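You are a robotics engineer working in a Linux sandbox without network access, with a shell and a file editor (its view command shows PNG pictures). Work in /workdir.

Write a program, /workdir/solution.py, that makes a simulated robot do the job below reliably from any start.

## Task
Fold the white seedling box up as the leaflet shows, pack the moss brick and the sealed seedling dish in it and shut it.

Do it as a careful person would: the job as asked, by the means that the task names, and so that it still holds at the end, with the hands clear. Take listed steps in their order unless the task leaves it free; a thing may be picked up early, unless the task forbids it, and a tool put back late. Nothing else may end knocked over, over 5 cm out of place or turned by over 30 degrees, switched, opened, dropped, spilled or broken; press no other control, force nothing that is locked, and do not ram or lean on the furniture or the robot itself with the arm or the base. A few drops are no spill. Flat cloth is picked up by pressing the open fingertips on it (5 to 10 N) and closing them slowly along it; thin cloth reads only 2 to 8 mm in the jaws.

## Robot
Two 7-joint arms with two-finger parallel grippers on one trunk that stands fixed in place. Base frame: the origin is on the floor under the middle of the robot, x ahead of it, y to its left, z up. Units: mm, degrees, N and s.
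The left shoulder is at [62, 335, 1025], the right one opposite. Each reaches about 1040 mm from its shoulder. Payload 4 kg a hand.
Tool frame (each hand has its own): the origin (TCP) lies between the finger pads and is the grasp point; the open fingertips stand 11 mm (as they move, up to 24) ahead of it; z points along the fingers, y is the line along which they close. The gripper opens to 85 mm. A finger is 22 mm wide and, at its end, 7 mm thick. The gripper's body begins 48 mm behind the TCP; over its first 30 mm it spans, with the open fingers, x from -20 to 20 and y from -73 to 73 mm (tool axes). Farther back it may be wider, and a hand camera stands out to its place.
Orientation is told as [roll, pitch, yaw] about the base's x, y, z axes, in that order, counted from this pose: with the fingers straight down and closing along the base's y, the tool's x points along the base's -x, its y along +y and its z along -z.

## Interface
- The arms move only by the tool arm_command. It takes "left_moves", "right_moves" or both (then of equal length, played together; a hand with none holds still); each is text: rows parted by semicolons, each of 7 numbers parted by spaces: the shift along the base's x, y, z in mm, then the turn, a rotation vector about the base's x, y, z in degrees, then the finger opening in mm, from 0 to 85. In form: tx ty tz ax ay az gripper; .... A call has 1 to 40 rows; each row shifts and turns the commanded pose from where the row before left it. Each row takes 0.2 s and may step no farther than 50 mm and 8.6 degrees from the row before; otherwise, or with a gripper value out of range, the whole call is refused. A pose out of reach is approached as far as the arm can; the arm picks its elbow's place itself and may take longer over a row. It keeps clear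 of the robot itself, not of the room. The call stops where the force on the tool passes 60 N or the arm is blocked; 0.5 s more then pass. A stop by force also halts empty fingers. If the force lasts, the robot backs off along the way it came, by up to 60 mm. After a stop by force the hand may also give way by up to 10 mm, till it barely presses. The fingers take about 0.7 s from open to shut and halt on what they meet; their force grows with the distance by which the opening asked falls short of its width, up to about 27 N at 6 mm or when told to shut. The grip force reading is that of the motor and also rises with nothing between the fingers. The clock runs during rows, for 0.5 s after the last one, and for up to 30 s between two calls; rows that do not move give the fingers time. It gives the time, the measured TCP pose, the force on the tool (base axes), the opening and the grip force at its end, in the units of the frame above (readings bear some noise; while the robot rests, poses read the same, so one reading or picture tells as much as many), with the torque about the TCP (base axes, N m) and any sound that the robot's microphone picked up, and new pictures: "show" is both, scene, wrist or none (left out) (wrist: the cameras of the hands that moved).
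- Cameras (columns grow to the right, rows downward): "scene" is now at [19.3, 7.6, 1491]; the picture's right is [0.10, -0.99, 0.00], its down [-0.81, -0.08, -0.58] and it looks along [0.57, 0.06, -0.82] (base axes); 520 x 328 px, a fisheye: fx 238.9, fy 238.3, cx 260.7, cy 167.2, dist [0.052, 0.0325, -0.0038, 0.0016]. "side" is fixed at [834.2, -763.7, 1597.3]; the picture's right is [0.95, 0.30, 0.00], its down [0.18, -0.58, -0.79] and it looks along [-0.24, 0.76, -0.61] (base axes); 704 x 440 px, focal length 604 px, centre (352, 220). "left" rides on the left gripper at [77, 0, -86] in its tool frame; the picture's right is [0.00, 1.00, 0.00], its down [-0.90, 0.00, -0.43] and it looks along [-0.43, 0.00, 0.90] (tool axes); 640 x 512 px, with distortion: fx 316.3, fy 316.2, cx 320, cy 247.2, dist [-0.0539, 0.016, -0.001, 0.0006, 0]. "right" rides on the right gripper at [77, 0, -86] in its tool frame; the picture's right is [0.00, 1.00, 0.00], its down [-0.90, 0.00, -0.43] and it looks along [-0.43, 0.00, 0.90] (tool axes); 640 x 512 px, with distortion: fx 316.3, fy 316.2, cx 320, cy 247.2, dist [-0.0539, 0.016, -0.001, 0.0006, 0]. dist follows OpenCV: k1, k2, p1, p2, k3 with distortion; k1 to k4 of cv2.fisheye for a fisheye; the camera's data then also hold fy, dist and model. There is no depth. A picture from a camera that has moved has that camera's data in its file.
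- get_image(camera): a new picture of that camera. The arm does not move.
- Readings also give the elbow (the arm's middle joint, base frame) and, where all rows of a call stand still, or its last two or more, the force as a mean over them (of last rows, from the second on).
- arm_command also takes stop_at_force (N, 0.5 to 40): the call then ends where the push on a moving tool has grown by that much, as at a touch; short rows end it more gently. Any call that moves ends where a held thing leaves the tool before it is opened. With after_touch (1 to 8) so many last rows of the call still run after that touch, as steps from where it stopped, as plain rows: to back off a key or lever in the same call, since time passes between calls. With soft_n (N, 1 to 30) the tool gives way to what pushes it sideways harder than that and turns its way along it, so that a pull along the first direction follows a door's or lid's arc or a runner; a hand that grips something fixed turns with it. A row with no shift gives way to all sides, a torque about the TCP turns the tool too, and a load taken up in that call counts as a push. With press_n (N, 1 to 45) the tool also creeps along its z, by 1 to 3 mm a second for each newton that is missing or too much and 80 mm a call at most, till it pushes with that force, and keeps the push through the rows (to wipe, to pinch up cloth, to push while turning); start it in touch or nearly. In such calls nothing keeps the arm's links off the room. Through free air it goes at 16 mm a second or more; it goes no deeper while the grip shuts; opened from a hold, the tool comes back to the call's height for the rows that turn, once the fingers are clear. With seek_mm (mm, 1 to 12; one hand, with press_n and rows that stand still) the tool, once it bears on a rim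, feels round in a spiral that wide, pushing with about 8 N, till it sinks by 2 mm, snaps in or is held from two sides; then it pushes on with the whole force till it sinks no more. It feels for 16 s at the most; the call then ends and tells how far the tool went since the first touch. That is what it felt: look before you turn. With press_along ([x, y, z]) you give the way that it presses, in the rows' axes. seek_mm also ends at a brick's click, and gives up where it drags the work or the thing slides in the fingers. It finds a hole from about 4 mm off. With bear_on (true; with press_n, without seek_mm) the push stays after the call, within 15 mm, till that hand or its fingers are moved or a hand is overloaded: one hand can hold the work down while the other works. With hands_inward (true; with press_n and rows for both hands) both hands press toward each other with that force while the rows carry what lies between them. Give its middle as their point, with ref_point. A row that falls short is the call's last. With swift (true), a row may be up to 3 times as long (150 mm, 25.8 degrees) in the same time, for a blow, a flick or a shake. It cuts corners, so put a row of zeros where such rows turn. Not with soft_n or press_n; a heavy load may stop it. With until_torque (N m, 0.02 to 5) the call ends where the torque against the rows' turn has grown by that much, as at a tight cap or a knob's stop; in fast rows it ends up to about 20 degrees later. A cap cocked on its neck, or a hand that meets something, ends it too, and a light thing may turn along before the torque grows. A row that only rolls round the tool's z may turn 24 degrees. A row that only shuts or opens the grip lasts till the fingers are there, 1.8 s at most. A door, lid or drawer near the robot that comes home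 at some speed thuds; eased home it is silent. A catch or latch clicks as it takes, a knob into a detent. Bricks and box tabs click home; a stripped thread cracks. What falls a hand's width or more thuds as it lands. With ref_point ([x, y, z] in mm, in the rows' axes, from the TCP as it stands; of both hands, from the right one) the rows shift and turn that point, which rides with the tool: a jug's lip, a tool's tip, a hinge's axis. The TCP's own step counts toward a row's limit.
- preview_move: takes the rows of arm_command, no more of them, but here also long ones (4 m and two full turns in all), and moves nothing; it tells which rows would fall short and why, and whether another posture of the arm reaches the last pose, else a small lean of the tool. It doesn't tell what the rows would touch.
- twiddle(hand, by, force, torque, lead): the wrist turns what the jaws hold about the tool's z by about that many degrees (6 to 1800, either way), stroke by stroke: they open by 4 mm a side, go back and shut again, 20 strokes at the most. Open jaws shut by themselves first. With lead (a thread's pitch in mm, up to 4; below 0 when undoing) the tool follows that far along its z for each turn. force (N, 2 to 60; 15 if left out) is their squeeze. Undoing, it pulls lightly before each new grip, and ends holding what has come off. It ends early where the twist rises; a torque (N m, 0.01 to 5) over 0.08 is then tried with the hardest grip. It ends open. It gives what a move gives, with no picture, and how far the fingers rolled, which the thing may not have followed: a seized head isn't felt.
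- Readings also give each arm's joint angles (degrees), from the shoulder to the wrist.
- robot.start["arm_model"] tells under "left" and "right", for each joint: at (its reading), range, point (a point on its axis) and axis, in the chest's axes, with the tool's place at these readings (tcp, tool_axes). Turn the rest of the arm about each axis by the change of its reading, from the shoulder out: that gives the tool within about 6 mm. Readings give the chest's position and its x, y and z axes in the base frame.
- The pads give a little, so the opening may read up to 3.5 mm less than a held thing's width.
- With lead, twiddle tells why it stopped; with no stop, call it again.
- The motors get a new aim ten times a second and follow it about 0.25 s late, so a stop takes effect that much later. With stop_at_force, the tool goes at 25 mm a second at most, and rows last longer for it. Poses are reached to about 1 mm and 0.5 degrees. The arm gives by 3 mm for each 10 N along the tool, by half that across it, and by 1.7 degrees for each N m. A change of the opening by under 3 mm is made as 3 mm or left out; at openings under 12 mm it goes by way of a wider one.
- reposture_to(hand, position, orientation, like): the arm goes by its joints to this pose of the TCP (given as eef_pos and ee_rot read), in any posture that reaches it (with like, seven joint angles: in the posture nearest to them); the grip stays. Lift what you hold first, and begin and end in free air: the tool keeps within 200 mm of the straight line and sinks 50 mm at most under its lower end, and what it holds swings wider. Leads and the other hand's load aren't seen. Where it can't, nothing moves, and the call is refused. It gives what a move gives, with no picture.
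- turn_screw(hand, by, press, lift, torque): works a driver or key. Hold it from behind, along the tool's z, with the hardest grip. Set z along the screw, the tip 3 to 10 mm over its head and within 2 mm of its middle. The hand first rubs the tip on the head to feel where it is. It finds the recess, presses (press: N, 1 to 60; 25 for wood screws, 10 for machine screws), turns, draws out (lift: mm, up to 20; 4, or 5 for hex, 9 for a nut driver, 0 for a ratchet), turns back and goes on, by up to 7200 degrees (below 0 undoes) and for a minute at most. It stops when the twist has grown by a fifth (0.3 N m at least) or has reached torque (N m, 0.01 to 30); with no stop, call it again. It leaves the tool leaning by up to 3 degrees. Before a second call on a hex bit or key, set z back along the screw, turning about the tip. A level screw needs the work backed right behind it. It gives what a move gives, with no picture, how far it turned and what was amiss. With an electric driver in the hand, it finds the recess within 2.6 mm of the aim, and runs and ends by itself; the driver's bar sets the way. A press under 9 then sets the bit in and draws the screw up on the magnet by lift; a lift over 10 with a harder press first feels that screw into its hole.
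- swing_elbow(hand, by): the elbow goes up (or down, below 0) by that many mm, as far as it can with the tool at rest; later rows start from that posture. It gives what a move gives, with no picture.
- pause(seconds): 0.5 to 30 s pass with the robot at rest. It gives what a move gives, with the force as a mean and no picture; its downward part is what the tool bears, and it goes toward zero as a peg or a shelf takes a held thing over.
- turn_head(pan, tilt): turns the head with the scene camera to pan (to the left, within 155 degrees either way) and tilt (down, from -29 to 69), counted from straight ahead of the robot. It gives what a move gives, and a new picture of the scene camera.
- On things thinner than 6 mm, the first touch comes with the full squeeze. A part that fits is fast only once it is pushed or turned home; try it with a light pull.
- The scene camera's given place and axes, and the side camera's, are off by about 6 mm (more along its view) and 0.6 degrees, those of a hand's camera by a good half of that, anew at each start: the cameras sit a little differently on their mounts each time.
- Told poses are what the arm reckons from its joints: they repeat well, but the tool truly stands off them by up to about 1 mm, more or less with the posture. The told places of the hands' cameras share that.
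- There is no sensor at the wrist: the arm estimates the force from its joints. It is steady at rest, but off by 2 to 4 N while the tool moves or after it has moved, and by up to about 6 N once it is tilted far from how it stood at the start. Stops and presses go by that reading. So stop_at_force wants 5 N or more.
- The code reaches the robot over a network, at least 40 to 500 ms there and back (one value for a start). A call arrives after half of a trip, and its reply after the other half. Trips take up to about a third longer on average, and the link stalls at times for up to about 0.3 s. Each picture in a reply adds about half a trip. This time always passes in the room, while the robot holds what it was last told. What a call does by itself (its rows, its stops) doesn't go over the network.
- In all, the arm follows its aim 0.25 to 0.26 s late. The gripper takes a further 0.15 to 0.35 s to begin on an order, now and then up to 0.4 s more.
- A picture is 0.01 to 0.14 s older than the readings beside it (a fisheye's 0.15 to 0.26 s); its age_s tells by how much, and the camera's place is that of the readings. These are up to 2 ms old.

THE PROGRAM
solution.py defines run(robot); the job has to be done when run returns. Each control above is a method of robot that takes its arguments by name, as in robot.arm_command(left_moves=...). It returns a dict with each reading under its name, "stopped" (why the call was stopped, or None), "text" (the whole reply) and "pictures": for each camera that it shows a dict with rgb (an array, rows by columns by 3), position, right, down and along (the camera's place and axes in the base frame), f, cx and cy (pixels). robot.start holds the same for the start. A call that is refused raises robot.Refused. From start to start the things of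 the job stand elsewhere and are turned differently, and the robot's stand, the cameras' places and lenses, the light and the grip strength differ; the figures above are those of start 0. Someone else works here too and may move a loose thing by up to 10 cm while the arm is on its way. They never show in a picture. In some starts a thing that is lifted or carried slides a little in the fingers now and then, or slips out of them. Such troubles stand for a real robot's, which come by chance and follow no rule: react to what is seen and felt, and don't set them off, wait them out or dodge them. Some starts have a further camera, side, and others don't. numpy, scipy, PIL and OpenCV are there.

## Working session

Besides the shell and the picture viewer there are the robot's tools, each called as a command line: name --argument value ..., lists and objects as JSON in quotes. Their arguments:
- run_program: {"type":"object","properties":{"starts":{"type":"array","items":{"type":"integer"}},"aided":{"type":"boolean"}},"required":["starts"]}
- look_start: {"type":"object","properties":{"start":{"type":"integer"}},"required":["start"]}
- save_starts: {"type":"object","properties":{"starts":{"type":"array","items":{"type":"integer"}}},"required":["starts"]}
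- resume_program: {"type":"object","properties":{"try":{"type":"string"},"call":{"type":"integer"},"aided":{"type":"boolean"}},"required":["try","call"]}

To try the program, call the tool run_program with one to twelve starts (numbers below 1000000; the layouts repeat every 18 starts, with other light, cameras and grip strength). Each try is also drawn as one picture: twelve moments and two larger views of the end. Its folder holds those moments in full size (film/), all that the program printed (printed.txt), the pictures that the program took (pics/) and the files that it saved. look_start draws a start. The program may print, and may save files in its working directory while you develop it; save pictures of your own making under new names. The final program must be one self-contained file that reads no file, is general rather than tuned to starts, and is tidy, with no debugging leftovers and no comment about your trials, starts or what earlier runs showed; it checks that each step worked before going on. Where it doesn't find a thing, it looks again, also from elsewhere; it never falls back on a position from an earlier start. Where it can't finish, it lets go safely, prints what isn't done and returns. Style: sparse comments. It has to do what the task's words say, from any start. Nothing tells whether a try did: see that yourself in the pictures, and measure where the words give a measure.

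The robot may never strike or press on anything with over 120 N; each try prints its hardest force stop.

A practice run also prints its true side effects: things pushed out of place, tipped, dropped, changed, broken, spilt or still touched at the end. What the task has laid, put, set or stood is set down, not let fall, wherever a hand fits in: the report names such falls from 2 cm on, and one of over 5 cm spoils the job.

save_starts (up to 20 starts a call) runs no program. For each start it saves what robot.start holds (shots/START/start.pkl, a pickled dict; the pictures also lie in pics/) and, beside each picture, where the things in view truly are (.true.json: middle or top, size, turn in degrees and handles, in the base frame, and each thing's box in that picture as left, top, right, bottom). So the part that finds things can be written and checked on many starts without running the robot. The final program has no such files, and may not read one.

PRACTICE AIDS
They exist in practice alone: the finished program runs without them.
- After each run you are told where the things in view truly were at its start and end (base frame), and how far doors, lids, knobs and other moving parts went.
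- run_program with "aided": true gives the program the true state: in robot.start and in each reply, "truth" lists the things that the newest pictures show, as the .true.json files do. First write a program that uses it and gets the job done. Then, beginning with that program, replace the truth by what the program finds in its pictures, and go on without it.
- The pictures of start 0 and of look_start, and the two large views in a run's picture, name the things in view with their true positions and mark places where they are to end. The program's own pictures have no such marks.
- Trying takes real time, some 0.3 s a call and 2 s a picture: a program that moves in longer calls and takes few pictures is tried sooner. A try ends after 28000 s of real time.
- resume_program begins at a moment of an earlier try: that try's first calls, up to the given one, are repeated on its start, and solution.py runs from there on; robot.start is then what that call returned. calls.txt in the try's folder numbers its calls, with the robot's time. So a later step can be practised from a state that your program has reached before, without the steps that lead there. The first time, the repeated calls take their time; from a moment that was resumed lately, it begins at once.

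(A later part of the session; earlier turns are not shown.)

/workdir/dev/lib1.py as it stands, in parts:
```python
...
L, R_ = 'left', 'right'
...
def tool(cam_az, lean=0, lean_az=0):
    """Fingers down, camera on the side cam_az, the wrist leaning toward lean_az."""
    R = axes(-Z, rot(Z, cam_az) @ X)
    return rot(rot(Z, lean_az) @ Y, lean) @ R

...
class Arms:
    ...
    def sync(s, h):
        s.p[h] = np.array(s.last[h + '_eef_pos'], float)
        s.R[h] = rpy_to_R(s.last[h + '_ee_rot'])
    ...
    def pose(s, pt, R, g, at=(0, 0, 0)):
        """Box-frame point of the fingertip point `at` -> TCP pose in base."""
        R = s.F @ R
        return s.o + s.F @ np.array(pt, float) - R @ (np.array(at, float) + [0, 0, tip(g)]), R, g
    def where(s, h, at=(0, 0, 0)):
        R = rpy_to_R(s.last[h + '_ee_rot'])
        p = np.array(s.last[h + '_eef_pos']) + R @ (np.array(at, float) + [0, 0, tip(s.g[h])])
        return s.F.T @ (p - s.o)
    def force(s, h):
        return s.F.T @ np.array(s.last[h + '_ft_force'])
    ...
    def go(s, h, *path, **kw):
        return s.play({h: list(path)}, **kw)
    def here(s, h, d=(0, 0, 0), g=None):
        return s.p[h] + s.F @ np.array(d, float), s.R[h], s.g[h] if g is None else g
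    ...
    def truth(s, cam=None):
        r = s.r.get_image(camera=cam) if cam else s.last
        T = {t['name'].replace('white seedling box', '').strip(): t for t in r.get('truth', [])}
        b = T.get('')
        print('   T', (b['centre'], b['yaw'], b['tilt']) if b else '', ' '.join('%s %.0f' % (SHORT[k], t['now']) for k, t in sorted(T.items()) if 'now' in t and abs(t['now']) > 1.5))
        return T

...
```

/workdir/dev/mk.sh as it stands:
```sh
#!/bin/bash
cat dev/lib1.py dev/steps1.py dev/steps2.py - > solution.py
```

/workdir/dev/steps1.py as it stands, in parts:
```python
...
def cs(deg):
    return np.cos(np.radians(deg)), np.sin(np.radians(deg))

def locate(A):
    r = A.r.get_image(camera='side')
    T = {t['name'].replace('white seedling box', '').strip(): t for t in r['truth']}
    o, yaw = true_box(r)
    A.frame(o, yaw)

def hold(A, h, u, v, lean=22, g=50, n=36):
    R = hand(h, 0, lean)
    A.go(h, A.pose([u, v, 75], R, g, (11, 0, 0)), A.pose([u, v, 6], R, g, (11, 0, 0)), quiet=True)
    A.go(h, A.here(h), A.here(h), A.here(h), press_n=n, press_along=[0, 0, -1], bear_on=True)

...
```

resume_program --try "runs/015_start13" --call 57 --aided true

```text
start 13: the program ran to its end; ended at 103 s after 25 calls; force stops 0; side effects: seedling box is still touched; picture: runs/018_start13/film.png
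truly, at the start (base frame, mm): white seedling box middle [478.0, 129.0, 741.0], turned -78.0 degrees; moss brick middle [712.0, -54.0, 748.0], turned 27.0 degrees; white seedling box inside top [479.0, 129.0, 743.0], turned -78.0 degrees; sealed seedling dish middle [546.0, -74.0, 748.0], turned 115.0 degrees; white seedling box right side middle [500.0, 24.0, 741.0], turned to 0.0 degrees (shut 90.0, open 0.0); red vent plug middle [728.0, -170.0, 750.0], turned 135.0 degrees; white seedling box right front ear middle [413.0, 6.0, 741.0], turned to -0.0 degrees (shut 90.0, open 0.0); white seedling box left side middle [456.0, 234.0, 741.0], turned to 0.0 degrees (shut 90.0, open 0.0); white seedling box right back ear middle [584.0, 42.0, 741.0], turned to 0.0 degrees (shut 90.0, open 0.0); white seedling box left back ear middle [541.0, 251.0, 741.0], turned to 0.0 degrees (shut 90.0, open 0.0); white seedling box left front ear middle [369.0, 216.0, 741.0], turned to -0.0 degrees (shut 90.0, open 0.0); white seedling box back wall middle [563.0, 147.0, 741.0], turned to -0.0 degrees (shut 90.0, open 0.0); red vent plug middle [774.0, -216.0, 750.0], turned 135.0 degrees; white seedling box left lid wing middle [626.0, 259.0, 741.0], turned to 0.0 degrees (shut 90.0, open 0.0); white seedling box front wall middle [392.0, 111.0, 741.0], turned to -0.0 degrees (shut 90.0, open 0.0); white seedling box right lid wing middle [666.0, 69.0, 741.0], turned to 0.0 degrees (shut 90.0, open 0.0)
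truly, at the end (base frame, mm): white seedling box middle [481.0, 130.0, 741.0], turned -78.0 degrees; moss brick middle [712.0, -54.0, 748.0], turned 27.0 degrees; white seedling box inside top [483.0, 130.0, 743.0], turned -78.0 degrees; sealed seedling dish middle [546.0, -74.0, 748.0], turned 115.0 degrees; white seedling box left side middle [461.0, 224.0, 760.0], turned to 61.5 degrees (shut 90.0, open 0.0); white seedling box right front ear middle [435.0, 45.0, 772.0], turned to 91.1 degrees (shut 90.0, open 0.0); white seedling box left back ear middle [529.0, 218.0, 770.0], turned to 85.8 degrees (shut 90.0, open 0.0); white seedling box front wall middle [395.0, 112.0, 742.0], turned to 0.3 degrees (shut 90.0, open 0.0); white seedling box left front ear middle [402.0, 189.0, 772.0], turned to 85.7 degrees (shut 90.0, open 0.0); white seedling box wall top middle [372.0, 107.0, 742.0], turned to -0.4 degrees (shut 90.0, open 0.0); white seedling box back wall middle [566.0, 148.0, 741.0], turned to 0.2 degrees (shut 90.0, open 0.0); white seedling box right side middle [501.0, 36.0, 760.0], turned to 61.2 degrees (shut 90.0, open 0.0); white seedling box inner wall middle [349.0, 103.0, 742.0], turned to -0.1 degrees (shut 90.0, open 0.0); white seedling box right back ear middle [560.0, 69.0, 771.0], turned to 86.1 degrees (shut 90.0, open 0.0); white seedling box lid middle [647.0, 165.0, 742.0], turned to -0.0 degrees (shut 90.0, open 0.0); white seedling box left lid wing middle [629.0, 260.0, 742.0], turned to -0.0 degrees (shut 90.0, open 0.0)
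truly, parts that move: white seedling box right side turns from 90 (shut) to 0 (open) degrees: 0 at the start, 0 to 61.2 on the way, 61.2 at the end; white seedling box right front ear turns from 90 (shut) to 0 (open) degrees: -0 at the start, -0 to 91.1 on the way, 91.1 at the end; white seedling box left side turns from 90 (shut) to 0 (open) degrees: 0 at the start, 0 to 61.6 on the way, 61.5 at the end; white seedling box right back ear turns from 90 (shut) to 0 (open) degrees: 0 at the start, 0 to 86.1 on the way, 86.1 at the end; white seedling box left back ear turns from 90 (shut) to 0 (open) degrees: 0 at the start, 0 to 85.8 on the way, 85.8 at the end; white seedling box left front ear turns from 90 (shut) to 0 (open) degrees: -0 at the start, -0 to 85.7 on the way, 85.7 at the end; white seedling box back wall turns from 90 (shut) to 0 (open) degrees: -0 at the start, -0 to 0.2 on the way, 0.2 at the end; white seedling box left lid wing turns from 90 (shut) to 0 (open) degrees: 0 at the start, 0 to 0 on the way, -0 at the end
left t 87.8 tip [-27.4   5.4   6.6] err [ 0.6  0.5 -4. ] F [-1.7 -4.5 29.6] g 31.2  
right t 89.0 tip [  15.1 -168.2   -0.5] err [-0.  -1.2  1.5] F [ 2.4 -1.7  8.9] g 0.0  
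right t 92.8 tip [  15.8 -137.4   54.3] err [ 0.8  9.5 -1. ] F [ 0.5 -0.4 -0.1] g 0.0  
[  15.8 -126.4   54.2] [ 0.5 -0.4 -0.1]   T ([481.0, 130.0, 741.0], -78.0, 0) Lbe 86 Lfe 86 Ls 62 Rbe 86 Rfe 91 Rs 61
[  15.5 -169.7   50.5] [ 1.9 -0.4  0.1]   T ([481.0, 130.0, 741.0], -78.0, 0) Lbe 86 Lfe 86 Ls 62 Rbe 86 Rfe 91 Rs 61
[ 14.8 -68.2  76.6] [ 0.8 -1.4  0.6]   T ([481.0, 130.0, 741.0], -78.0, 0) Lbe 86 Lfe 86 Ls 62 Rbe 86 Rfe 91 Rs 61
[ 14.3 -60.4  73.9] [ 1.2 -0.9  0.8]   T ([481.0, 130.0, 741.0], -78.0, 0) Lbe 86 Lfe 86 Ls 62 Rbe 86 Rfe 91 Rs 61
[ 14.  -52.5  71.2] [ 2.2 -2.1 -0.1]   T ([481.0, 130.0, 741.0], -78.0, 0) Lbe 86 Lfe 86 Ls 62 Rbe 86 Rfe 91 Rs 61
[ 14.5 -45.6  66.3] [ 0.4 -0.4  1.1]   T ([481.0, 130.0, 741.0], -78.0, 0) Lbe 86 Lfe 86 Ls 62 Rbe 86 Rfe 91 Rs 61
[ 14.8 -40.3  59.9] [ 0.7 -0.7  2.1]   T ([481.0, 130.0, 741.0], -78.0, 0) Lbe 86 Lfe 86 Ls 62 Rbe 86 Rfe 91 Rs 61
[ 14.8 -36.3  52.2] [ 1.2 -1.8  0.7]   T ([481.0, 130.0, 741.0], -78.0, 0) Lbe 86 Lfe 86 Ls 62 Rbe 86 Rfe 91 Rs 61
[ 14.4 -35.4  43.8] [ 0.6 -0.9  3.2]   T ([481.0, 130.0, 741.0], -78.0, 0) Lbe 86 Lfe 86 Ls 62 Rbe 86 Rfe 91 Rs 61
[ 14.4 -35.4  35.6] [-0.1 -0.4  1.6]   T ([481.0, 130.0, 741.0], -78.0, 0) Lbe 86 Lfe 86 Ls 62 Rbe 86 Rfe 91 Rs 61
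```

```bash
cd /workdir; cat > dev/steps2.py <<'E'

def rep(A, h, at=(0, 0, 0), cam='side'):
    print(A.where(h, at), A.force(h), end=''); A.truth(cam)

def front_up(A):
    h = R_
    at = (11, 0, 0)
    P = lambda v, z, lean=0: A.pose([15, v, z], tool(90, lean, 270), 0, at)
    A.go(h, P(-160, 90), quiet=True)
    hold(A, L, -38, 5, 25, 30)
    A.go(h, P(-160, 8), P(-158, -1), P(-152, -1), P(-146, -1))
    al = list(A.F @ [0, 1, 0])
    path = [P(-146, -1)] * 3 + [P(-60 - 86 * cs(t)[0], 86 * cs(t)[1]) for t in (2, 4, 8, 12, 16, 20, 24, 28, 32, 36, 40)]
    A.go(h, *path, press_n=11, press_along=al)
    rep(A, h, at)
    A.go(h, P(-170, 50), quiet=True); A.sync(h)
    rep(A, h, at)
    def on(t):
        c, n = cs(t)
        return P(-66.5 - 87 * c - 1.5 * n, 87 * n - 11)
    A.go(h, P(-165, 2), *[on(t) for t in range(10, 91, 10)], quiet=True)
    rep(A, h, at)
    return P
E
dev/mk.sh <<'E'
def run(robot):
    A = Arms(robot)
    A.g = {L: 0, R_: 0}
    locate(A)
    h = R_
    P = front_up(A)
    for f in (15, 30, 45, 60, 75, 90, 105):
        c, n = cs(f)
        A.go(h, P(-66.5 + 32 * n - 1.5 * c, 42.4 + 32 * c + 1.5 * n), quiet=True)
        rep(A, h, (11, 0, 0))
E
```

```text
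(no output)
```

resume_program --try "runs/015_start13" --call 57 --aided true

```text
start 13: the program ran to its end; ended at 103 s after 25 calls; force stops 0; side effects: seedling box is still touched; picture: runs/019_start13/film.png
truly, at the start (base frame, mm): white seedling box middle [478.0, 129.0, 741.0], turned -78.0 degrees; moss brick middle [712.0, -54.0, 748.0], turned 27.0 degrees; white seedling box inside top [479.0, 129.0, 743.0], turned -78.0 degrees; sealed seedling dish middle [546.0, -74.0, 748.0], turned 115.0 degrees; white seedling box right side middle [500.0, 24.0, 741.0], turned to 0.0 degrees (shut 90.0, open 0.0); red vent plug middle [728.0, -170.0, 750.0], turned 135.0 degrees; white seedling box right front ear middle [413.0, 6.0, 741.0], turned to -0.0 degrees (shut 90.0, open 0.0); white seedling box left side middle [456.0, 234.0, 741.0], turned to 0.0 degrees (shut 90.0, open 0.0); white seedling box right back ear middle [584.0, 42.0, 741.0], turned to 0.0 degrees (shut 90.0, open 0.0); white seedling box left back ear middle [541.0, 251.0, 741.0], turned to 0.0 degrees (shut 90.0, open 0.0); white seedling box left front ear middle [369.0, 216.0, 741.0], turned to -0.0 degrees (shut 90.0, open 0.0); white seedling box back wall middle [563.0, 147.0, 741.0], turned to -0.0 degrees (shut 90.0, open 0.0); red vent plug middle [774.0, -216.0, 750.0], turned 135.0 degrees; white seedling box left lid wing middle [626.0, 259.0, 741.0], turned to 0.0 degrees (shut 90.0, open 0.0); white seedling box front wall middle [392.0, 111.0, 741.0], turned to -0.0 degrees (shut 90.0, open 0.0); white seedling box right lid wing middle [666.0, 69.0, 741.0], turned to 0.0 degrees (shut 90.0, open 0.0)
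truly, at the end (base frame, mm): white seedling box middle [481.0, 130.0, 741.0], turned -78.0 degrees; moss brick middle [712.0, -54.0, 748.0], turned 27.0 degrees; white seedling box inside top [483.0, 131.0, 743.0], turned -78.0 degrees; sealed seedling dish middle [546.0, -74.0, 748.0], turned 115.0 degrees; white seedling box left side middle [461.0, 224.0, 760.0], turned to 61.5 degrees (shut 90.0, open 0.0); white seedling box right front ear middle [435.0, 45.0, 772.0], turned to 91.1 degrees (shut 90.0, open 0.0); white seedling box front wall middle [396.0, 112.0, 743.0], turned to 3.2 degrees (shut 90.0, open 0.0); white seedling box left back ear middle [529.0, 218.0, 770.0], turned to 85.8 degrees (shut 90.0, open 0.0); white seedling box left front ear middle [402.0, 189.0, 772.0], turned to 85.7 degrees (shut 90.0, open 0.0); white seedling box wall top middle [372.0, 107.0, 744.0], turned to -1.2 degrees (shut 90.0, open 0.0); white seedling box back wall middle [567.0, 148.0, 741.0], turned to 0.2 degrees (shut 90.0, open 0.0); white seedling box right side middle [501.0, 36.0, 760.0], turned to 61.2 degrees (shut 90.0, open 0.0); white seedling box inner wall middle [349.0, 103.0, 744.0], turned to -0.8 degrees (shut 90.0, open 0.0); white seedling box right back ear middle [560.0, 69.0, 771.0], turned to 86.1 degrees (shut 90.0, open 0.0); white seedling box lid middle [647.0, 165.0, 742.0], turned to -0.0 degrees (shut 90.0, open 0.0); white seedling box left lid wing middle [629.0, 261.0, 742.0], turned to -0.0 degrees (shut 90.0, open 0.0)
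truly, parts that move: white seedling box right side turns from 90 (shut) to 0 (open) degrees: 0 at the start, 0 to 61.2 on the way, 61.2 at the end; white seedling box right front ear turns from 90 (shut) to 0 (open) degrees: -0 at the start, -0 to 91.1 on the way, 91.1 at the end; white seedling box left side turns from 90 (shut) to 0 (open) degrees: 0 at the start, 0 to 61.6 on the way, 61.5 at the end; white seedling box right back ear turns from 90 (shut) to 0 (open) degrees: 0 at the start, 0 to 86.1 on the way, 86.1 at the end; white seedling box left back ear turns from 90 (shut) to 0 (open) degrees: 0 at the start, 0 to 85.8 on the way, 85.8 at the end; white seedling box left front ear turns from 90 (shut) to 0 (open) degrees: -0 at the start, -0 to 85.7 on the way, 85.7 at the end; white seedling box back wall turns from 90 (shut) to 0 (open) degrees: -0 at the start, -0 to 0.2 on the way, 0.2 at the end; white seedling box left lid wing turns from 90 (shut) to 0 (open) degrees: 0 at the start, 0 to 0 on the way, -0 at the end
left t 87.8 tip [-27.4   5.4   6.6] err [ 0.6  0.5 -4. ] F [-1.7 -4.5 29.6] g 31.2  
right t 89.4 tip [  14.8 -164.    -0.4] err [-0.3 -6.7  0.6] F [  1.5 -10.7   4.9] g 0.0  
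right t 92.8 tip [  15.9 -139.2   55.2] err [ 0.8 -2.2 -0.1] F [ 1.1  0.1 -0.7] g 0.0  
[  15.9 -128.2   55.1] [ 1.1  0.1 -0.7]   T ([481.0, 130.0, 741.0], -78.0, 0) FRONT 3 Lbe 86 Lfe 86 Ls 62 Rbe 86 Rfe 91 Rs 61
[  14.9 -170.1   49.9] [ 1.2  0.6 -0.1]   T ([481.0, 130.0, 741.0], -78.0, 0) FRONT 3 Lbe 86 Lfe 86 Ls 62 Rbe 86 Rfe 91 Rs 61
[ 14.8 -68.   75.9] [ 2.5 -0.8  1.7]   T ([481.0, 130.0, 741.0], -78.0, 0) FRONT 3 Lbe 86 Lfe 86 Ls 62 Rbe 86 Rfe 91 Rs 61
[ 15.1 -60.3  73.3] [ 0.9 -1.2  2.3]   T ([481.0, 130.0, 741.0], -78.0, 0) FRONT 3 Lbe 86 Lfe 86 Ls 62 Rbe 86 Rfe 91 Rs 61
[ 15.  -51.1  70.9] [ 1.3 -1.5  2.3]   T ([481.0, 130.0, 741.0], -78.0, 0) FRONT 3 Lbe 86 Lfe 86 Ls 62 Rbe 86 Rfe 91 Rs 61
[ 15.5 -44.4  66.2] [ 1.4 -0.7  0.8]   T ([481.0, 130.0, 741.0], -78.0, 0) FRONT 3 Lbe 86 Lfe 86 Ls 62 Rbe 86 Rfe 91 Rs 61
[ 15.3 -39.7  59.6] [ 1.3 -2.1 -0.3]   T ([481.0, 130.0, 741.0], -78.0, 0) FRONT 3 Lbe 86 Lfe 86 Ls 62 Rbe 86 Rfe 91 Rs 61
[ 15.5 -35.4  51.6] [ 1.2 -0.8 -0.4]   T ([481.0, 130.0, 741.0], -78.0, 0) FRONT 3 Lbe 86 Lfe 86 Ls 62 Rbe 86 Rfe 91 Rs 61
[ 15.1 -33.9  43.8] [ 0.4 -1.7  2.3]   T ([481.0, 130.0, 741.0], -78.0, 0) FRONT 3 Lbe 86 Lfe 86 Ls 62 Rbe 86 Rfe 91 Rs 61
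[ 14.9 -34.8  35.5] [ 1.8 -0.7  1.9]   T ([481.0, 130.0, 741.0], -78.0, 0) FRONT 3 Lbe 86 Lfe 86 Ls 62 Rbe 86 Rfe 91 Rs 61
```

```bash
cd /workdir; cat > dev/steps2.py <<'E'

def rep(A, h, at=(0, 0, 0), cam='side'):
    print(A.where(h, at), A.force(h), end=''); A.truth(cam)

def front_up(A):
    h = R_
    at = (11, 0, 0)
    P = lambda v, z, lean=0: A.pose([15, v, z], tool(90, lean, 270), 0, at)
    A.go(h, P(-160, 90), quiet=True)
    hold(A, L, -38, 5, 25, 30)
    al = list(A.F @ [0, 1, 0])
    for top in (28, 40):
        A.go(h, P(-162, 8), P(-158, -1), P(-152, -1), P(-146, -1), quiet=True)
        path = [P(-146, -1)] * 3 + [P(-60 - 86 * cs(t)[0], 86 * cs(t)[1]) for t in (2, *range(4, top + 1, 4))]
        A.go(h, *path, press_n=12, press_along=al, quiet=True)
        rep(A, h, at)
        A.go(h, P(-170, 45), quiet=True); A.sync(h)
        rep(A, h, at)
    def on(t):
        c, n = cs(t)
        return P(-66.5 - 87 * c - 1.5 * n, 87 * n - 11)
    A.go(h, P(-165, 2), *[on(t) for t in range(10, 91, 10)], quiet=True)
    rep(A, h, at)
    return P
E
dev/mk.sh <<'E'
def run(robot):
    A = Arms(robot)
    A.g = {L: 0, R_: 0}
    locate(A)
    h = R_
    P = front_up(A)
    for f in (15, 30, 45, 60, 75, 90, 105):
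        c, n = cs(f)
        A.go(h, P(-66.5 + 32 * n - 1.5 * c, 42.4 + 32 * c + 1.5 * n), quiet=True)
        rep(A, h, (11, 0, 0))
E
```

```text
(no output)
```

resume_program --try "runs/015_start13" --call 57 --aided true

```text
start 13: the program ran to its end; ended at 109 s after 30 calls; force stops 0; side effects: seedling box is still touched; picture: runs/020_start13/film.png
truly, at the start (base frame, mm): white seedling box middle [478.0, 129.0, 741.0], turned -78.0 degrees; moss brick middle [712.0, -54.0, 748.0], turned 27.0 degrees; white seedling box inside top [479.0, 129.0, 743.0], turned -78.0 degrees; sealed seedling dish middle [546.0, -74.0, 748.0], turned 115.0 degrees; white seedling box right side middle [500.0, 24.0, 741.0], turned to 0.0 degrees (shut 90.0, open 0.0); red vent plug middle [728.0, -170.0, 750.0], turned 135.0 degrees; white seedling box right front ear middle [413.0, 6.0, 741.0], turned to -0.0 degrees (shut 90.0, open 0.0); white seedling box left side middle [456.0, 234.0, 741.0], turned to 0.0 degrees (shut 90.0, open 0.0); white seedling box right back ear middle [584.0, 42.0, 741.0], turned to 0.0 degrees (shut 90.0, open 0.0); white seedling box left back ear middle [541.0, 251.0, 741.0], turned to 0.0 degrees (shut 90.0, open 0.0); white seedling box left front ear middle [369.0, 216.0, 741.0], turned to -0.0 degrees (shut 90.0, open 0.0); white seedling box back wall middle [563.0, 147.0, 741.0], turned to -0.0 degrees (shut 90.0, open 0.0); red vent plug middle [774.0, -216.0, 750.0], turned 135.0 degrees; white seedling box left lid wing middle [626.0, 259.0, 741.0], turned to 0.0 degrees (shut 90.0, open 0.0); white seedling box front wall middle [392.0, 111.0, 741.0], turned to -0.0 degrees (shut 90.0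, open 0.0); white seedling box right lid wing middle [666.0, 69.0, 741.0], turned to 0.0 degrees (shut 90.0, open 0.0)
truly, at the end (base frame, mm): white seedling box middle [482.0, 130.0, 741.0], turned -78.0 degrees; moss brick middle [712.0, -54.0, 748.0], turned 27.0 degrees; white seedling box inside top [484.0, 131.0, 743.0], turned -78.0 degrees; sealed seedling dish middle [546.0, -74.0, 748.0], turned 115.0 degrees; white seedling box left side middle [462.0, 224.0, 760.0], turned to 61.5 degrees (shut 90.0, open 0.0); white seedling box right front ear middle [436.0, 45.0, 772.0], turned to 91.1 degrees (shut 90.0, open 0.0); white seedling box front wall middle [397.0, 112.0, 743.0], turned to 3.6 degrees (shut 90.0, open 0.0); white seedling box left back ear middle [530.0, 218.0, 770.0], turned to 85.8 degrees (shut 90.0, open 0.0); white seedling box left front ear middle [403.0, 189.0, 772.0], turned to 85.6 degrees (shut 90.0, open 0.0); white seedling box wall top middle [374.0, 107.0, 744.0], turned to -1.4 degrees (shut 90.0, open 0.0); white seedling box back wall middle [568.0, 148.0, 741.0], turned to 0.2 degrees (shut 90.0, open 0.0); white seedling box inner wall middle [351.0, 102.0, 745.0], turned to -1.0 degrees (shut 90.0, open 0.0); white seedling box right side middle [502.0, 36.0, 760.0], turned to 61.2 degrees (shut 90.0, open 0.0); white seedling box right back ear middle [561.0, 69.0, 771.0], turned to 86.1 degrees (shut 90.0, open 0.0); white seedling box lid middle [648.0, 165.0, 742.0], turned to 0.0 degrees (shut 90.0, open 0.0); white seedling box left lid wing middle [630.0, 261.0, 742.0], turned to -0.0 degrees (shut 90.0, open 0.0)
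truly, parts that move: white seedling box right side turns from 90 (shut) to 0 (open) degrees: 0 at the start, 0 to 61.2 on the way, 61.2 at the end; white seedling box right front ear turns from 90 (shut) to 0 (open) degrees: -0 at the start, -0 to 91.1 on the way, 91.1 at the end; white seedling box left side turns from 90 (shut) to 0 (open) degrees: 0 at the start, 0 to 61.6 on the way, 61.5 at the end; white seedling box right back ear turns from 90 (shut) to 0 (open) degrees: 0 at the start, 0 to 86.1 on the way, 86.1 at the end; white seedling box left back ear turns from 90 (shut) to 0 (open) degrees: 0 at the start, 0 to 85.8 on the way, 85.8 at the end; white seedling box left front ear turns from 90 (shut) to 0 (open) degrees: -0 at the start, -0 to 85.7 on the way, 85.6 at the end; white seedling box back wall turns from 90 (shut) to 0 (open) degrees: -0 at the start, -0 to 0.2 on the way, 0.2 at the end; white seedling box left lid wing turns from 90 (shut) to 0 (open) degrees: 0 at the start, 0 to 0 on the way, -0 at the end
left t 87.6 tip [-27.4   4.7   6.6] err [ 0.6 -0.3 -4. ] F [-2.5 -3.4 30.6] g 31.6  
[  15.8 -141.3   38.8] [ 3.3 -9.4  1.4]   T ([481.0, 130.0, 741.0], -78.0, 0) FRONT 15 INNER 12 Lbe 86 Lfe 86 Ls 62 Rbe 86 Rfe 91 Rs 61 TOP 14
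[  15.5 -164.7   46.2] [-0.4 -0.   0.2]   T ([481.0, 130.0, 741.0], -78.0, 0) Lbe 86 Lfe 86 Ls 62 Rbe 86 Rfe 91 Rs 61
[  14.1 -125.8   55.4] [ 0.9 -1.5  2. ]   T ([482.0, 130.0, 741.0], -78.0, 0) FRONT 4 Lbe 86 Lfe 86 Ls 62 Rbe 86 Rfe 91 Rs 61
[  15.8 -169.9   45.2] [ 1.9 -0.8  1.6]   T ([482.0, 130.0, 741.0], -78.0, 0) FRONT 4 Lbe 86 Lfe 86 Ls 62 Rbe 86 Rfe 91 Rs 61
[ 14.7 -68.8  75.8] [ 2.  -0.6  0.5]   T ([482.0, 130.0, 741.0], -78.0, 0) FRONT 4 Lbe 86 Lfe 86 Ls 62 Rbe 86 Rfe 91 Rs 61
[ 14.5 -59.7  72.7] [ 2.9 -1.   0.9]   T ([482.0, 130.0, 741.0], -78.0, 0) FRONT 4 Lbe 86 Lfe 86 Ls 62 Rbe 86 Rfe 91 Rs 61
[ 14.8 -51.8  70.6] [ 0.3 -2.2  0.9]   T ([482.0, 130.0, 741.0], -78.0, 0) FRONT 4 Lbe 86 Lfe 86 Ls 62 Rbe 86 Rfe 91 Rs 61
[ 14.9 -45.5  65.4] [ 0.8 -1.2  0.7]   T ([482.0, 130.0, 741.0], -78.0, 0) FRONT 4 Lbe 86 Lfe 86 Ls 62 Rbe 86 Rfe 91 Rs 61
[ 15.  -39.7  58.9] [ 1.7 -1.3  1.7]   T ([482.0, 130.0, 741.0], -78.0, 0) FRONT 4 Lbe 86 Lfe 86 Ls 62 Rbe 86 Rfe 91 Rs 61
[ 15.3 -36.2  52.1] [ 0.7 -0.   2. ]   T ([482.0, 130.0, 741.0], -78.0, 0) FRONT 4 Lbe 86 Lfe 86 Ls 62 Rbe 86 Rfe 91 Rs 61
[ 15.3 -34.3  43.7] [ 1.  -1.1  1.8]   T ([482.0, 130.0, 741.0], -78.0, 0) FRONT 4 Lbe 86 Lfe 86 Ls 62 Rbe 86 Rfe 91 Rs 61
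[ 15.  -35.8  35.4] [ 0.7 -0.4  2.6]   T ([482.0, 130.0, 741.0], -78.0, 0) FRONT 4 Lbe 86 Lfe 86 Ls 62 Rbe 86 Rfe 91 Rs 61
```

```bash
cd /workdir; cat > dev/steps2.py <<'E'

def rep(A, h, at=(0, 0, 0), cam='side'):
    print(A.where(h, at), A.force(h), end=''); A.truth(cam)

def front_pry(A):
    h = R_
    at = (11, 0, 0)
    P = lambda v, z, lean=0: A.pose([15, v, z], tool(90, lean, 270), 0, at)
    A.go(h, P(-160, 90), quiet=True)
    hold(A, L, -38, 5, 25, 30, 42)
    A.go(h, P(-162, 8), P(-158, -1.5), P(-152, -1.5), P(-142, -1.5), quiet=True)
    rep(A, h, at)
    arc = lambda t: np.array([0, -44 * cs(t)[0], 44 * cs(t)[1]])
    t0 = 0
    for ts, dn in (((0, 0, 0, 4, 10, 18, 26), 0), ((32, 38, 44, 50), 22), ((56, 62, 68, 74), 45)):
        A.go(h, *[A.here(h, arc(t) - arc(t0)) for t in ts], press_n=16, press_along=list(A.F @ [0, cs(dn)[0], -cs(dn)[1]]), quiet=True)
        t0 = ts[-1]
        rep(A, h, at)
    A.go(h, P(-145, 45), P(-170, 45), quiet=True); A.sync(h)
    rep(A, h, at)
    return P
E
dev/mk.sh <<'E'
def run(robot):
    A = Arms(robot)
    A.g = {L: 0, R_: 0}
    locate(A)
    h = R_
    P = front_pry(A)
E
```

```text
(no output)
```

resume_program --try "runs/015_start13" --call 57 --aided true

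```text
start 13: the program ran to its end; ended at 96 s after 14 calls; force stops 0; side effects: seedling box is still touched; picture: runs/021_start13/film.png
truly, at the start (base frame, mm): white seedling box middle [478.0, 129.0, 741.0], turned -78.0 degrees; moss brick middle [712.0, -54.0, 748.0], turned 27.0 degrees; white seedling box inside top [479.0, 129.0, 743.0], turned -78.0 degrees; sealed seedling dish middle [546.0, -74.0, 748.0], turned 115.0 degrees; white seedling box right side middle [500.0, 24.0, 741.0], turned to 0.0 degrees (shut 90.0, open 0.0); red vent plug middle [728.0, -170.0, 750.0], turned 135.0 degrees; white seedling box right front ear middle [413.0, 6.0, 741.0], turned to -0.0 degrees (shut 90.0, open 0.0); white seedling box left side middle [456.0, 234.0, 741.0], turned to 0.0 degrees (shut 90.0, open 0.0); white seedling box right back ear middle [584.0, 42.0, 741.0], turned to 0.0 degrees (shut 90.0, open 0.0); white seedling box left back ear middle [541.0, 251.0, 741.0], turned to 0.0 degrees (shut 90.0, open 0.0); white seedling box left front ear middle [369.0, 216.0, 741.0], turned to -0.0 degrees (shut 90.0, open 0.0); white seedling box back wall middle [563.0, 147.0, 741.0], turned to -0.0 degrees (shut 90.0, open 0.0); red vent plug middle [774.0, -216.0, 750.0], turned 135.0 degrees; white seedling box left lid wing middle [626.0, 259.0, 741.0], turned to 0.0 degrees (shut 90.0, open 0.0); white seedling box front wall middle [392.0, 111.0, 741.0], turned to -0.0 degrees (shut 90.0, open 0.0); white seedling box right lid wing middle [666.0, 69.0, 741.0], turned to 0.0 degrees (shut 90.0, open 0.0)
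truly, at the end (base frame, mm): white seedling box middle [484.0, 131.0, 741.0], turned -78.0 degrees; moss brick middle [712.0, -54.0, 748.0], turned 27.0 degrees; white seedling box inside top [485.0, 131.0, 743.0], turned -78.0 degrees; sealed seedling dish middle [546.0, -74.0, 748.0], turned 115.0 degrees; white seedling box left side middle [463.0, 225.0, 760.0], turned to 61.6 degrees (shut 90.0, open 0.0); white seedling box left back ear middle [531.0, 219.0, 770.0], turned to 85.8 degrees (shut 90.0, open 0.0); white seedling box left front ear middle [404.0, 189.0, 772.0], turned to 85.7 degrees (shut 90.0, open 0.0); white seedling box inner wall middle [355.0, 102.0, 752.0], turned to 21.3 degrees (shut 90.0, open 0.0); white seedling box back wall middle [569.0, 149.0, 741.0], turned to 0.2 degrees (shut 90.0, open 0.0); white seedling box front wall middle [399.0, 112.0, 741.0], turned to 0.0 degrees (shut 90.0, open 0.0); white seedling box wall top middle [375.0, 107.0, 742.0], turned to 7.1 degrees (shut 90.0, open 0.0); white seedling box right back ear middle [563.0, 70.0, 770.0], turned to 86.1 degrees (shut 90.0, open 0.0); white seedling box right front ear middle [438.0, 45.0, 772.0], turned to 91.1 degrees (shut 90.0, open 0.0); white seedling box right side middle [505.0, 36.0, 760.0], turned to 61.2 degrees (shut 90.0, open 0.0); white seedling box lid middle [649.0, 167.0, 742.0], turned to 0.0 degrees (shut 90.0, open 0.0); white seedling box left lid wing middle [631.0, 262.0, 742.0], turned to -0.0 degrees (shut 90.0, open 0.0)
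truly, parts that move: white seedling box right side turns from 90 (shut) to 0 (open) degrees: 0 at the start, 0 to 61.2 on the way, 61.2 at the end; white seedling box right front ear turns from 90 (shut) to 0 (open) degrees: -0 at the start, -0 to 91.1 on the way, 91.1 at the end; white seedling box left side turns from 90 (shut) to 0 (open) degrees: 0 at the start, 0 to 61.6 on the way, 61.6 at the end; white seedling box right back ear turns from 90 (shut) to 0 (open) degrees: 0 at the start, 0 to 86.1 on the way, 86.1 at the end; white seedling box left back ear turns from 90 (shut) to 0 (open) degrees: 0 at the start, 0 to 85.8 on the way, 85.8 at the end; white seedling box left front ear turns from 90 (shut) to 0 (open) degrees: -0 at the start, -0 to 85.7 on the way, 85.7 at the end; white seedling box back wall turns from 90 (shut) to 0 (open) degrees: -0 at the start, -0 to 0.2 on the way, 0.2 at the end; white seedling box left lid wing turns from 90 (shut) to 0 (open) degrees: 0 at the start, 0 to 0 on the way, -0 at the end
left t 87.8 tip [-27.4   5.4   6.6] err [ 0.6  0.5 -4. ] F [-1.7 -4.5 29.6] g 31.2  
[  14.3 -152.9   -0.5] [  3.3 -17.3   8.3]   T ([481.0, 130.0, 741.0], -78.0, 0) Lbe 86 Lfe 86 Ls 62 Rbe 86 Rfe 91 Rs 61
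[  15.7 -149.8   15.2] [  3.4 -13.7  -0.5]   T ([482.0, 130.0, 741.0], -78.0, 0) FRONT 4 INNER 6 Lbe 86 Lfe 86 Ls 62 Rbe 86 Rfe 91 Rs 61 TOP 6
[  16.4 -135.9   32.5] [  2.8 -13.7   5.9]   T ([484.0, 131.0, 741.0], -78.0, 0) INNER 25 Lbe 86 Lfe 86 Ls 62 Rbe 86 Rfe 91 Rs 61 TOP 25
[  15.8 -112.1   39.8] [ 2.5 -0.4  2.3]   T ([484.0, 131.0, 741.0], -78.0, 0) INNER 21 Lbe 86 Lfe 86 Ls 62 Rbe 86 Rfe 91 Rs 61 TOP 7
[  15.1 -169.5   47. ] [1.6 0.7 0.6]   T ([484.0, 131.0, 741.0], -78.0, 0) INNER 21 Lbe 86 Lfe 86 Ls 62 Rbe 86 Rfe 91 Rs 61 TOP 7
```

```bash
cd /workdir; cat >> dev/steps2.py <<'E'

def chain(a, b, c, d, off=1.5):
    e = lambda t: np.array([-cs(t)[0], cs(t)[1]])
    t = a + b + c
    return np.array([-66.5, 1.4]) + 41 * e(a) + 7 * e(a + b) + d * e(t) - off * np.array([cs(t)[1], cs(t)[0]])
E
dev/mk.sh <<'E'
def run(robot):
    A = Arms(robot)
    A.g = {L: 30, R_: 0}
    locate(A)
    h = R_
    at = (11, 0, 0)
    P = lambda v, z, lean=0: A.pose([15, v, z], tool(90, lean, 270), 0, at)
    A.go(h, P(-160, 5), *[P(*(chain(a, 12, 26, 38) - [0, 14])) for a in (0, 10, 20, 30, 40, 50)], quiet=True)
    rep(A, h, at)
    for q in [(65, 14, 26), (80, 14, 26), (90, 16, 28), (92, 30, 30), (92, 45, 35), (92, 60, 40), (92, 70, 50), (92, 80, 60)]:
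        A.go(h, P(*chain(*q, 27)), quiet=True)
        rep(A, h, at)
E
```

```text
(no output)
```

resume_program --try "runs/021_start13" --call 71 --aided true

```text
start 13: the program ran to its end; ended at 106 s after 19 calls; force stops 0; side effects: seedling box is still touched; picture: runs/022_start13/film.png
truly, at the start (base frame, mm): white seedling box middle [478.0, 129.0, 741.0], turned -78.0 degrees; moss brick middle [712.0, -54.0, 748.0], turned 27.0 degrees; white seedling box inside top [479.0, 129.0, 743.0], turned -78.0 degrees; sealed seedling dish middle [546.0, -74.0, 748.0], turned 115.0 degrees; white seedling box right side middle [500.0, 24.0, 741.0], turned to 0.0 degrees (shut 90.0, open 0.0); red vent plug middle [728.0, -170.0, 750.0], turned 135.0 degrees; white seedling box right front ear middle [413.0, 6.0, 741.0], turned to -0.0 degrees (shut 90.0, open 0.0); white seedling box left side middle [456.0, 234.0, 741.0], turned to 0.0 degrees (shut 90.0, open 0.0); white seedling box right back ear middle [584.0, 42.0, 741.0], turned to 0.0 degrees (shut 90.0, open 0.0); white seedling box left back ear middle [541.0, 251.0, 741.0], turned to 0.0 degrees (shut 90.0, open 0.0); white seedling box left front ear middle [369.0, 216.0, 741.0], turned to -0.0 degrees (shut 90.0, open 0.0); white seedling box back wall middle [563.0, 147.0, 741.0], turned to -0.0 degrees (shut 90.0, open 0.0); red vent plug middle [774.0, -216.0, 750.0], turned 135.0 degrees; white seedling box left lid wing middle [626.0, 259.0, 741.0], turned to 0.0 degrees (shut 90.0, open 0.0); white seedling box front wall middle [392.0, 111.0, 741.0], turned to -0.0 degrees (shut 90.0, open 0.0); white seedling box right lid wing middle [666.0,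 69.0, 741.0], turned to 0.0 degrees (shut 90.0, open 0.0)
truly, at the end (base frame, mm): white seedling box middle [487.0, 133.0, 741.0], turned -75.0 degrees; moss brick middle [712.0, -54.0, 748.0], turned 27.0 degrees; white seedling box inside top [489.0, 133.0, 743.0], turned -75.0 degrees; sealed seedling dish middle [546.0, -74.0, 748.0], turned 115.0 degrees; white seedling box front wall middle [406.0, 112.0, 752.0], turned to 32.0 degrees (shut 90.0, open 0.0); white seedling box wall top middle [386.0, 107.0, 765.0], turned to 7.4 degrees (shut 90.0, open 0.0); white seedling box left side middle [463.0, 226.0, 760.0], turned to 61.5 degrees (shut 90.0, open 0.0); white seedling box inner wall middle [376.0, 104.0, 786.0], turned to 24.7 degrees (shut 90.0, open 0.0); white seedling box right front ear middle [445.0, 46.0, 772.0], turned to 91.0 degrees (shut 90.0, open 0.0); white seedling box left back ear middle [531.0, 223.0, 770.0], turned to 85.8 degrees (shut 90.0, open 0.0); white seedling box left front ear middle [406.0, 188.0, 772.0], turned to 85.6 degrees (shut 90.0, open 0.0); white seedling box back wall middle [572.0, 155.0, 741.0], turned to 0.3 degrees (shut 90.0, open 0.0); white seedling box right side middle [512.0, 40.0, 760.0], turned to 61.2 degrees (shut 90.0, open 0.0); white seedling box right back ear middle [569.0, 76.0, 770.0], turned to 86.0 degrees (shut 90.0, open 0.0); white seedling box lid middle [651.0, 176.0, 742.0], turned to -0.2 degrees (shut 90.0, open 0.0); white seedling box left lid wing middle [629.0, 270.0, 742.0], turned to -0.0 degrees (shut 90.0, open 0.0)
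truly, parts that move: white seedling box right side turns from 90 (shut) to 0 (open) degrees: 0 at the start, 0 to 61.2 on the way, 61.2 at the end; white seedling box right front ear turns from 90 (shut) to 0 (open) degrees: -0 at the start, -0 to 91.1 on the way, 91 at the end; white seedling box left side turns from 90 (shut) to 0 (open) degrees: 0 at the start, 0 to 61.6 on the way, 61.5 at the end; white seedling box right back ear turns from 90 (shut) to 0 (open) degrees: 0 at the start, 0 to 86.1 on the way, 86 at the end; white seedling box left back ear turns from 90 (shut) to 0 (open) degrees: 0 at the start, 0 to 85.8 on the way, 85.8 at the end; white seedling box left front ear turns from 90 (shut) to 0 (open) degrees: -0 at the start, -0 to 85.7 on the way, 85.6 at the end; white seedling box back wall turns from 90 (shut) to 0 (open) degrees: -0 at the start, -0 to 0.3 on the way, 0.3 at the end; white seedling box left lid wing turns from 90 (shut) to 0 (open) degrees: 0 at the start, 0 to 0 on the way, -0 at the end
[  14.7 -100.1   62.6] [ 1.1 -5.8  3.1]   T ([484.0, 131.0, 741.0], -78.0, 0) FRONT 34 INNER 44 Lbe 86 Lfe 86 Ls 62 Rbe 86 Rfe 91 Rs 61 TOP 22
[ 15.  -79.9  72. ] [ 0.6 -4.5  1.2]   T ([484.0, 131.0, 741.0], -78.0, 0) FRONT 54 INNER 40 Lbe 86 Lfe 86 Ls 62 Rbe 86 Rfe 91 Rs 61 TOP 20
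[ 14.6 -63.8  72.7] [ 1.8 -7.2  3.6]   T ([484.0, 131.0, 741.0], -78.0, 0) FRONT 67 INNER 41 Lbe 86 Lfe 86 Ls 62 Rbe 86 Rfe 91 Rs 61 TOP 20
[ 14.5 -58.4  70.2] [  5.8 -21.1   9.9]   T ([485.0, 131.0, 741.0], -77.0, 0) FRONT 67 INNER 45 Lbe 86 Lfe 86 Ls 62 Rbe 86 Rfe 91 Rs 61 TOP 22
[ 15.4 -26.7  61.4] [1.5 1.5 0.6]   T ([487.0, 133.0, 741.0], -75.0, 0) FRONT 32 INNER 25 Lbe 86 Lfe 86 Ls 62 Rbe 86 Rfe 91 Rs 61 TOP 7
[ 14.1 -33.6  52.4] [0.2 0.1 1.4]   T ([487.0, 133.0, 741.0], -75.0, 0) FRONT 32 INNER 25 Lbe 86 Lfe 86 Ls 62 Rbe 86 Rfe 91 Rs 61 TOP 7
[ 15.4 -32.6  41. ] [ 1.4 -2.   2. ]   T ([487.0, 133.0, 741.0], -75.0, 0) FRONT 32 INNER 25 Lbe 86 Lfe 86 Ls 62 Rbe 86 Rfe 91 Rs 61 TOP 7
[ 14.7 -34.6  31.5] [ 0.9 -1.1  0.9]   T ([487.0, 133.0, 741.0], -75.0, 0) FRONT 32 INNER 25 Lbe 86 Lfe 86 Ls 62 Rbe 86 Rfe 91 Rs 61 TOP 7
[ 15.2 -40.6  22.5] [0.8 0.5 2. ]   T ([487.0, 133.0, 741.0], -75.0, 0) FRONT 32 INNER 25 Lbe 86 Lfe 86 Ls 62 Rbe 86 Rfe 91 Rs 61 TOP 7
```

```bash
cd /workdir; cat > dev/steps2.py <<'E'

def rep(A, h, at=(0, 0, 0), cam='side'):
    print(A.where(h, at), A.force(h), end=''); A.truth(cam)

def hold_back(A, h, u=0, v=5, lean=30, g=44, n=42):
    R = tool(90, lean, 90)
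    A.go(h, A.pose([u, v, 90], R, g, (11, 0, 0)), A.pose([u, v, 6], R, g, (11, 0, 0)), quiet=True)
    A.go(h, A.here(h), A.here(h), A.here(h), A.here(h), press_n=n, press_along=[0, 0, -1], bear_on=True)

def front_pry(A):
    h = R_
    at = (11, 0, 0)
    P = lambda v, z, lean=0: A.pose([0, v, z], tool(90, lean, 270), 0, at)
    A.go(h, P(-165, 90), quiet=True)
    hold_back(A, L)
    A.go(h, P(-162, 8), P(-158, -1.5), P(-152, -1.5), P(-143, -1.5), quiet=True)
    rep(A, h, at)
    arc = lambda t: np.array([0, -44 * cs(t)[0], 44 * cs(t)[1]])
    t0 = 0
    for ts, dn in (((0, 0, 0, 4, 10, 18, 26), 0), ((32, 38, 44, 50, 56), 24)):
        A.go(h, *[A.here(h, arc(t) - arc(t0)) for t in ts], press_n=16, press_along=list(A.F @ [0, cs(dn)[0], -cs(dn)[1]]), quiet=True)
        t0 = ts[-1]
        rep(A, h, at)
    A.go(h, P(-150, 40), P(-175, 40), quiet=True); A.sync(h)
    rep(A, h, at)

def chain(a, b, c, d, off=1.5):
    e = lambda t: np.array([-cs(t)[0], cs(t)[1]])
    t = a + b + c
    return np.array([-66.5, 1.4]) + 41 * e(a) + 7 * e(a + b) + d * e(t) - off * np.array([cs(t)[1], cs(t)[0]])

def roll(A):
    h = R_
    g = 36
    # tool y at az 0 points along +v or -v
    sy = np.sign((tool(0) @ Y)[1])
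    P = lambda v, z, g=g, o=7: A.pose([0, v, z], tool(0), g, (0, sy * (g / 2 + o), 0))
    at = (0, sy * (g / 2 + 7), 0)
    A.go(h, P(-175, 40), P(-170, 2), P(-158, 1), *[P(*(chain(a, 12, 20, 38) - [0, 9])) for a in (0, 10, 20, 30, 40, 50)], quiet=True)
    rep(A, h, at)
    for q in [(65, 14, 26), (80, 14, 26), (90, 16, 28), (92, 30, 30), (92, 45, 35), (92, 60, 40), (92, 70, 50), (92, 80, 60)]:
        A.go(h, P(*chain(*q, 25), g, 7 if sum(q) < 180 else 0), quiet=True)
        rep(A, h, at)
E
dev/mk.sh <<'E'
def run(robot):
    A = Arms(robot)
    A.g = {L: 0, R_: 0}
    locate(A)
    front_pry(A)
    roll(A)
E
```

```text
(no output)
```

resume_program --try "runs/015_start13" --call 57 --aided true

```text
start 13: the program ran to its end; ended at 108 s after 30 calls; force stops 0; side effects: seedling box is still touched; picture: runs/023_start13/film.png
truly, at the start (base frame, mm): white seedling box middle [478.0, 129.0, 741.0], turned -78.0 degrees; moss brick middle [712.0, -54.0, 748.0], turned 27.0 degrees; white seedling box inside top [479.0, 129.0, 743.0], turned -78.0 degrees; sealed seedling dish middle [546.0, -74.0, 748.0], turned 115.0 degrees; white seedling box right side middle [500.0, 24.0, 741.0], turned to 0.0 degrees (shut 90.0, open 0.0); red vent plug middle [728.0, -170.0, 750.0], turned 135.0 degrees; white seedling box right front ear middle [413.0, 6.0, 741.0], turned to -0.0 degrees (shut 90.0, open 0.0); white seedling box left side middle [456.0, 234.0, 741.0], turned to 0.0 degrees (shut 90.0, open 0.0); white seedling box right back ear middle [584.0, 42.0, 741.0], turned to 0.0 degrees (shut 90.0, open 0.0); white seedling box left back ear middle [541.0, 251.0, 741.0], turned to 0.0 degrees (shut 90.0, open 0.0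); white seedling box left front ear middle [369.0, 216.0, 741.0], turned to -0.0 degrees (shut 90.0, open 0.0); white seedling box back wall middle [563.0, 147.0, 741.0], turned to -0.0 degrees (shut 90.0, open 0.0); red vent plug middle [774.0, -216.0, 750.0], turned 135.0 degrees; white seedling box left lid wing middle [626.0, 259.0, 741.0], turned to 0.0 degrees (shut 90.0, open 0.0); white seedling box front wall middle [392.0, 111.0, 741.0], turned to -0.0 degrees (shut 90.0, open 0.0); white seedling box right lid wing middle [666.0, 69.0, 741.0], turned to 0.0 degrees (shut 90.0, open 0.0)
truly, at the end (base frame, mm): white seedling box middle [484.0, 130.0, 741.0], turned -78.0 degrees; moss brick middle [712.0, -54.0, 748.0], turned 27.0 degrees; white seedling box inside top [485.0, 130.0, 743.0], turned -78.0 degrees; sealed seedling dish middle [546.0, -74.0, 748.0], turned 115.0 degrees; white seedling box front wall middle [398.0, 112.0, 741.0], turned to -0.0 degrees (shut 90.0, open 0.0); white seedling box wall top middle [375.0, 108.0, 742.0], turned to 13.9 degrees (shut 90.0, open 0.0); white seedling box left front ear middle [405.0, 189.0, 772.0], turned to 85.7 degrees (shut 90.0, open 0.0); white seedling box right front ear middle [437.0, 45.0, 772.0], turned to 91.1 degrees (shut 90.0, open 0.0); white seedling box inner wall middle [353.0, 103.0, 750.0], turned to 6.7 degrees (shut 90.0, open 0.0); white seedling box back wall middle [569.0, 148.0, 741.0], turned to 0.3 degrees (shut 90.0, open 0.0); white seedling box right side middle [503.0, 36.0, 760.0], turned to 61.2 degrees (shut 90.0, open 0.0); white seedling box left back ear middle [532.0, 217.0, 770.0], turned to 85.8 degrees (shut 90.0, open 0.0); white seedling box left side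 middle [464.0, 224.0, 760.0], turned to 61.5 degrees (shut 90.0, open 0.0); white seedling box lid middle [649.0, 164.0, 742.0], turned to -0.0 degrees (shut 90.0, open 0.0); white seedling box left lid wing middle [632.0, 260.0, 742.0], turned to -0.0 degrees (shut 90.0, open 0.0); white seedling box lid flap middle [725.0, 180.0, 742.0], turned to -0.0 degrees (shut 90.0, open 0.0)
truly, parts that move: white seedling box right side turns from 90 (shut) to 0 (open) degrees: 0 at the start, 0 to 61.2 on the way, 61.2 at the end; white seedling box right front ear turns from 90 (shut) to 0 (open) degrees: -0 at the start, -0 to 91.1 on the way, 91.1 at the end; white seedling box left side turns from 90 (shut) to 0 (open) degrees: 0 at the start, 0 to 61.6 on the way, 61.5 at the end; white seedling box right back ear turns from 90 (shut) to 0 (open) degrees: 0 at the start, 0 to 86.1 on the way, 86.1 at the end; white seedling box left back ear turns from 90 (shut) to 0 (open) degrees: 0 at the start, 0 to 85.8 on the way, 85.8 at the end; white seedling box left front ear turns from 90 (shut) to 0 (open) degrees: -0 at the start, -0 to 85.7 on the way, 85.7 at the end; white seedling box back wall turns from 90 (shut) to 0 (open) degrees: -0 at the start, -0 to 0.3 on the way, 0.3 at the end; white seedling box left lid wing turns from 90 (shut) to 0 (open) degrees: 0 at the start, 0 to 0 on the way, -0 at the end
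left t 89.3 tip [ 0.6 -4.3  7. ] err [ 0.7  0.3 -4.5] F [-5.1 -5.9 35.1] g 47.2  
[  -1.  -153.    -0.5] [  3.2 -14.5   9.4]   T ([481.0, 130.0, 741.0], -78.0, 0) Lbe 86 Lfe 86 Ls 62 Rbe 86 Rfe 91 Rs 61
[  -0.2 -149.    15.3] [  1.1 -16.2   1.7]   T ([483.0, 130.0, 741.0], -78.0, 0) FRONT 4 INNER 6 Lbe 86 Lfe 86 Ls 62 Rbe 86 Rfe 91 Rs 61 TOP 6
[  -0.1 -131.1   37.3] [  3.2 -10.6   6.7]   T ([483.0, 130.0, 741.0], -78.0, 0) INNER 22 Lbe 86 Lfe 86 Ls 62 Rbe 86 Rfe 91 Rs 61 TOP 37
[   0.  -168.9   39.2] [ 0.6 -0.2 -0.6]   T ([483.0, 130.0, 741.0], -78.0, 0) INNER 6 Lbe 86 Lfe 86 Ls 62 Rbe 86 Rfe 91 Rs 61 TOP 13
[   0.  -103.1   66.7] [ 0.7 -2.2 -0.8]   T ([483.0, 130.0, 741.0], -78.0, 0) INNER 7 Lbe 86 Lfe 86 Ls 62 Rbe 86 Rfe 91 Rs 61 TOP 14
[ -0.7 -80.8  68.8] [ 1.  -0.8  1.1]   T ([483.0, 130.0, 741.0], -78.0, 0) INNER 7 Lbe 86 Lfe 86 Ls 62 Rbe 86 Rfe 91 Rs 61 TOP 14
[ -0.4 -61.9  71.1] [ 2.7 -0.9  1.1]   T ([483.0, 130.0, 741.0], -78.0, 0) INNER 7 Lbe 86 Lfe 86 Ls 62 Rbe 86 Rfe 91 Rs 61 TOP 14
[ -0.6 -48.5  68. ] [ 2.  -2.   0.9]   T ([483.0, 130.0, 741.0], -78.0, 0) INNER 7 Lbe 86 Lfe 86 Ls 62 Rbe 86 Rfe 91 Rs 61 TOP 14
[ -0.3 -40.8  60.7] [ 1.3 -1.5  2.1]   T ([483.0, 130.0, 741.0], -78.0, 0) INNER 7 Lbe 86 Lfe 86 Ls 62 Rbe 86 Rfe 91 Rs 61 TOP 14
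[ -0.8 -35.3  51.3] [ 2.2 -1.7  2.2]   T ([483.0, 130.0, 741.0], -78.0, 0) INNER 7 Lbe 86 Lfe 86 Ls 62 Rbe 86 Rfe 91 Rs 61 TOP 14
[ -1.7 -28.5  44.7] [ 2.4 -4.4  8.1]   T ([483.0, 130.0, 741.0], -78.0, 0) INNER 7 Lbe 86 Lfe 86 Ls 62 Rbe 86 Rfe 91 Rs 61 TOP 14
[ -2.  -30.4  36.4] [ 1.6 -6.1  6. ]   T ([483.0, 130.0, 741.0], -78.0, 0) INNER 7 Lbe 86 Lfe 86 Ls 62 Rbe 86 Rfe 91 Rs 61 TOP 14
[ -0.3 -34.2  24.4] [ 1.6 -0.5  0.4]   T ([484.0, 130.0, 741.0], -78.0, 0) INNER 7 Lbe 86 Lfe 86 Ls 62 Rbe 86 Rfe 91 Rs 61 TOP 14
```

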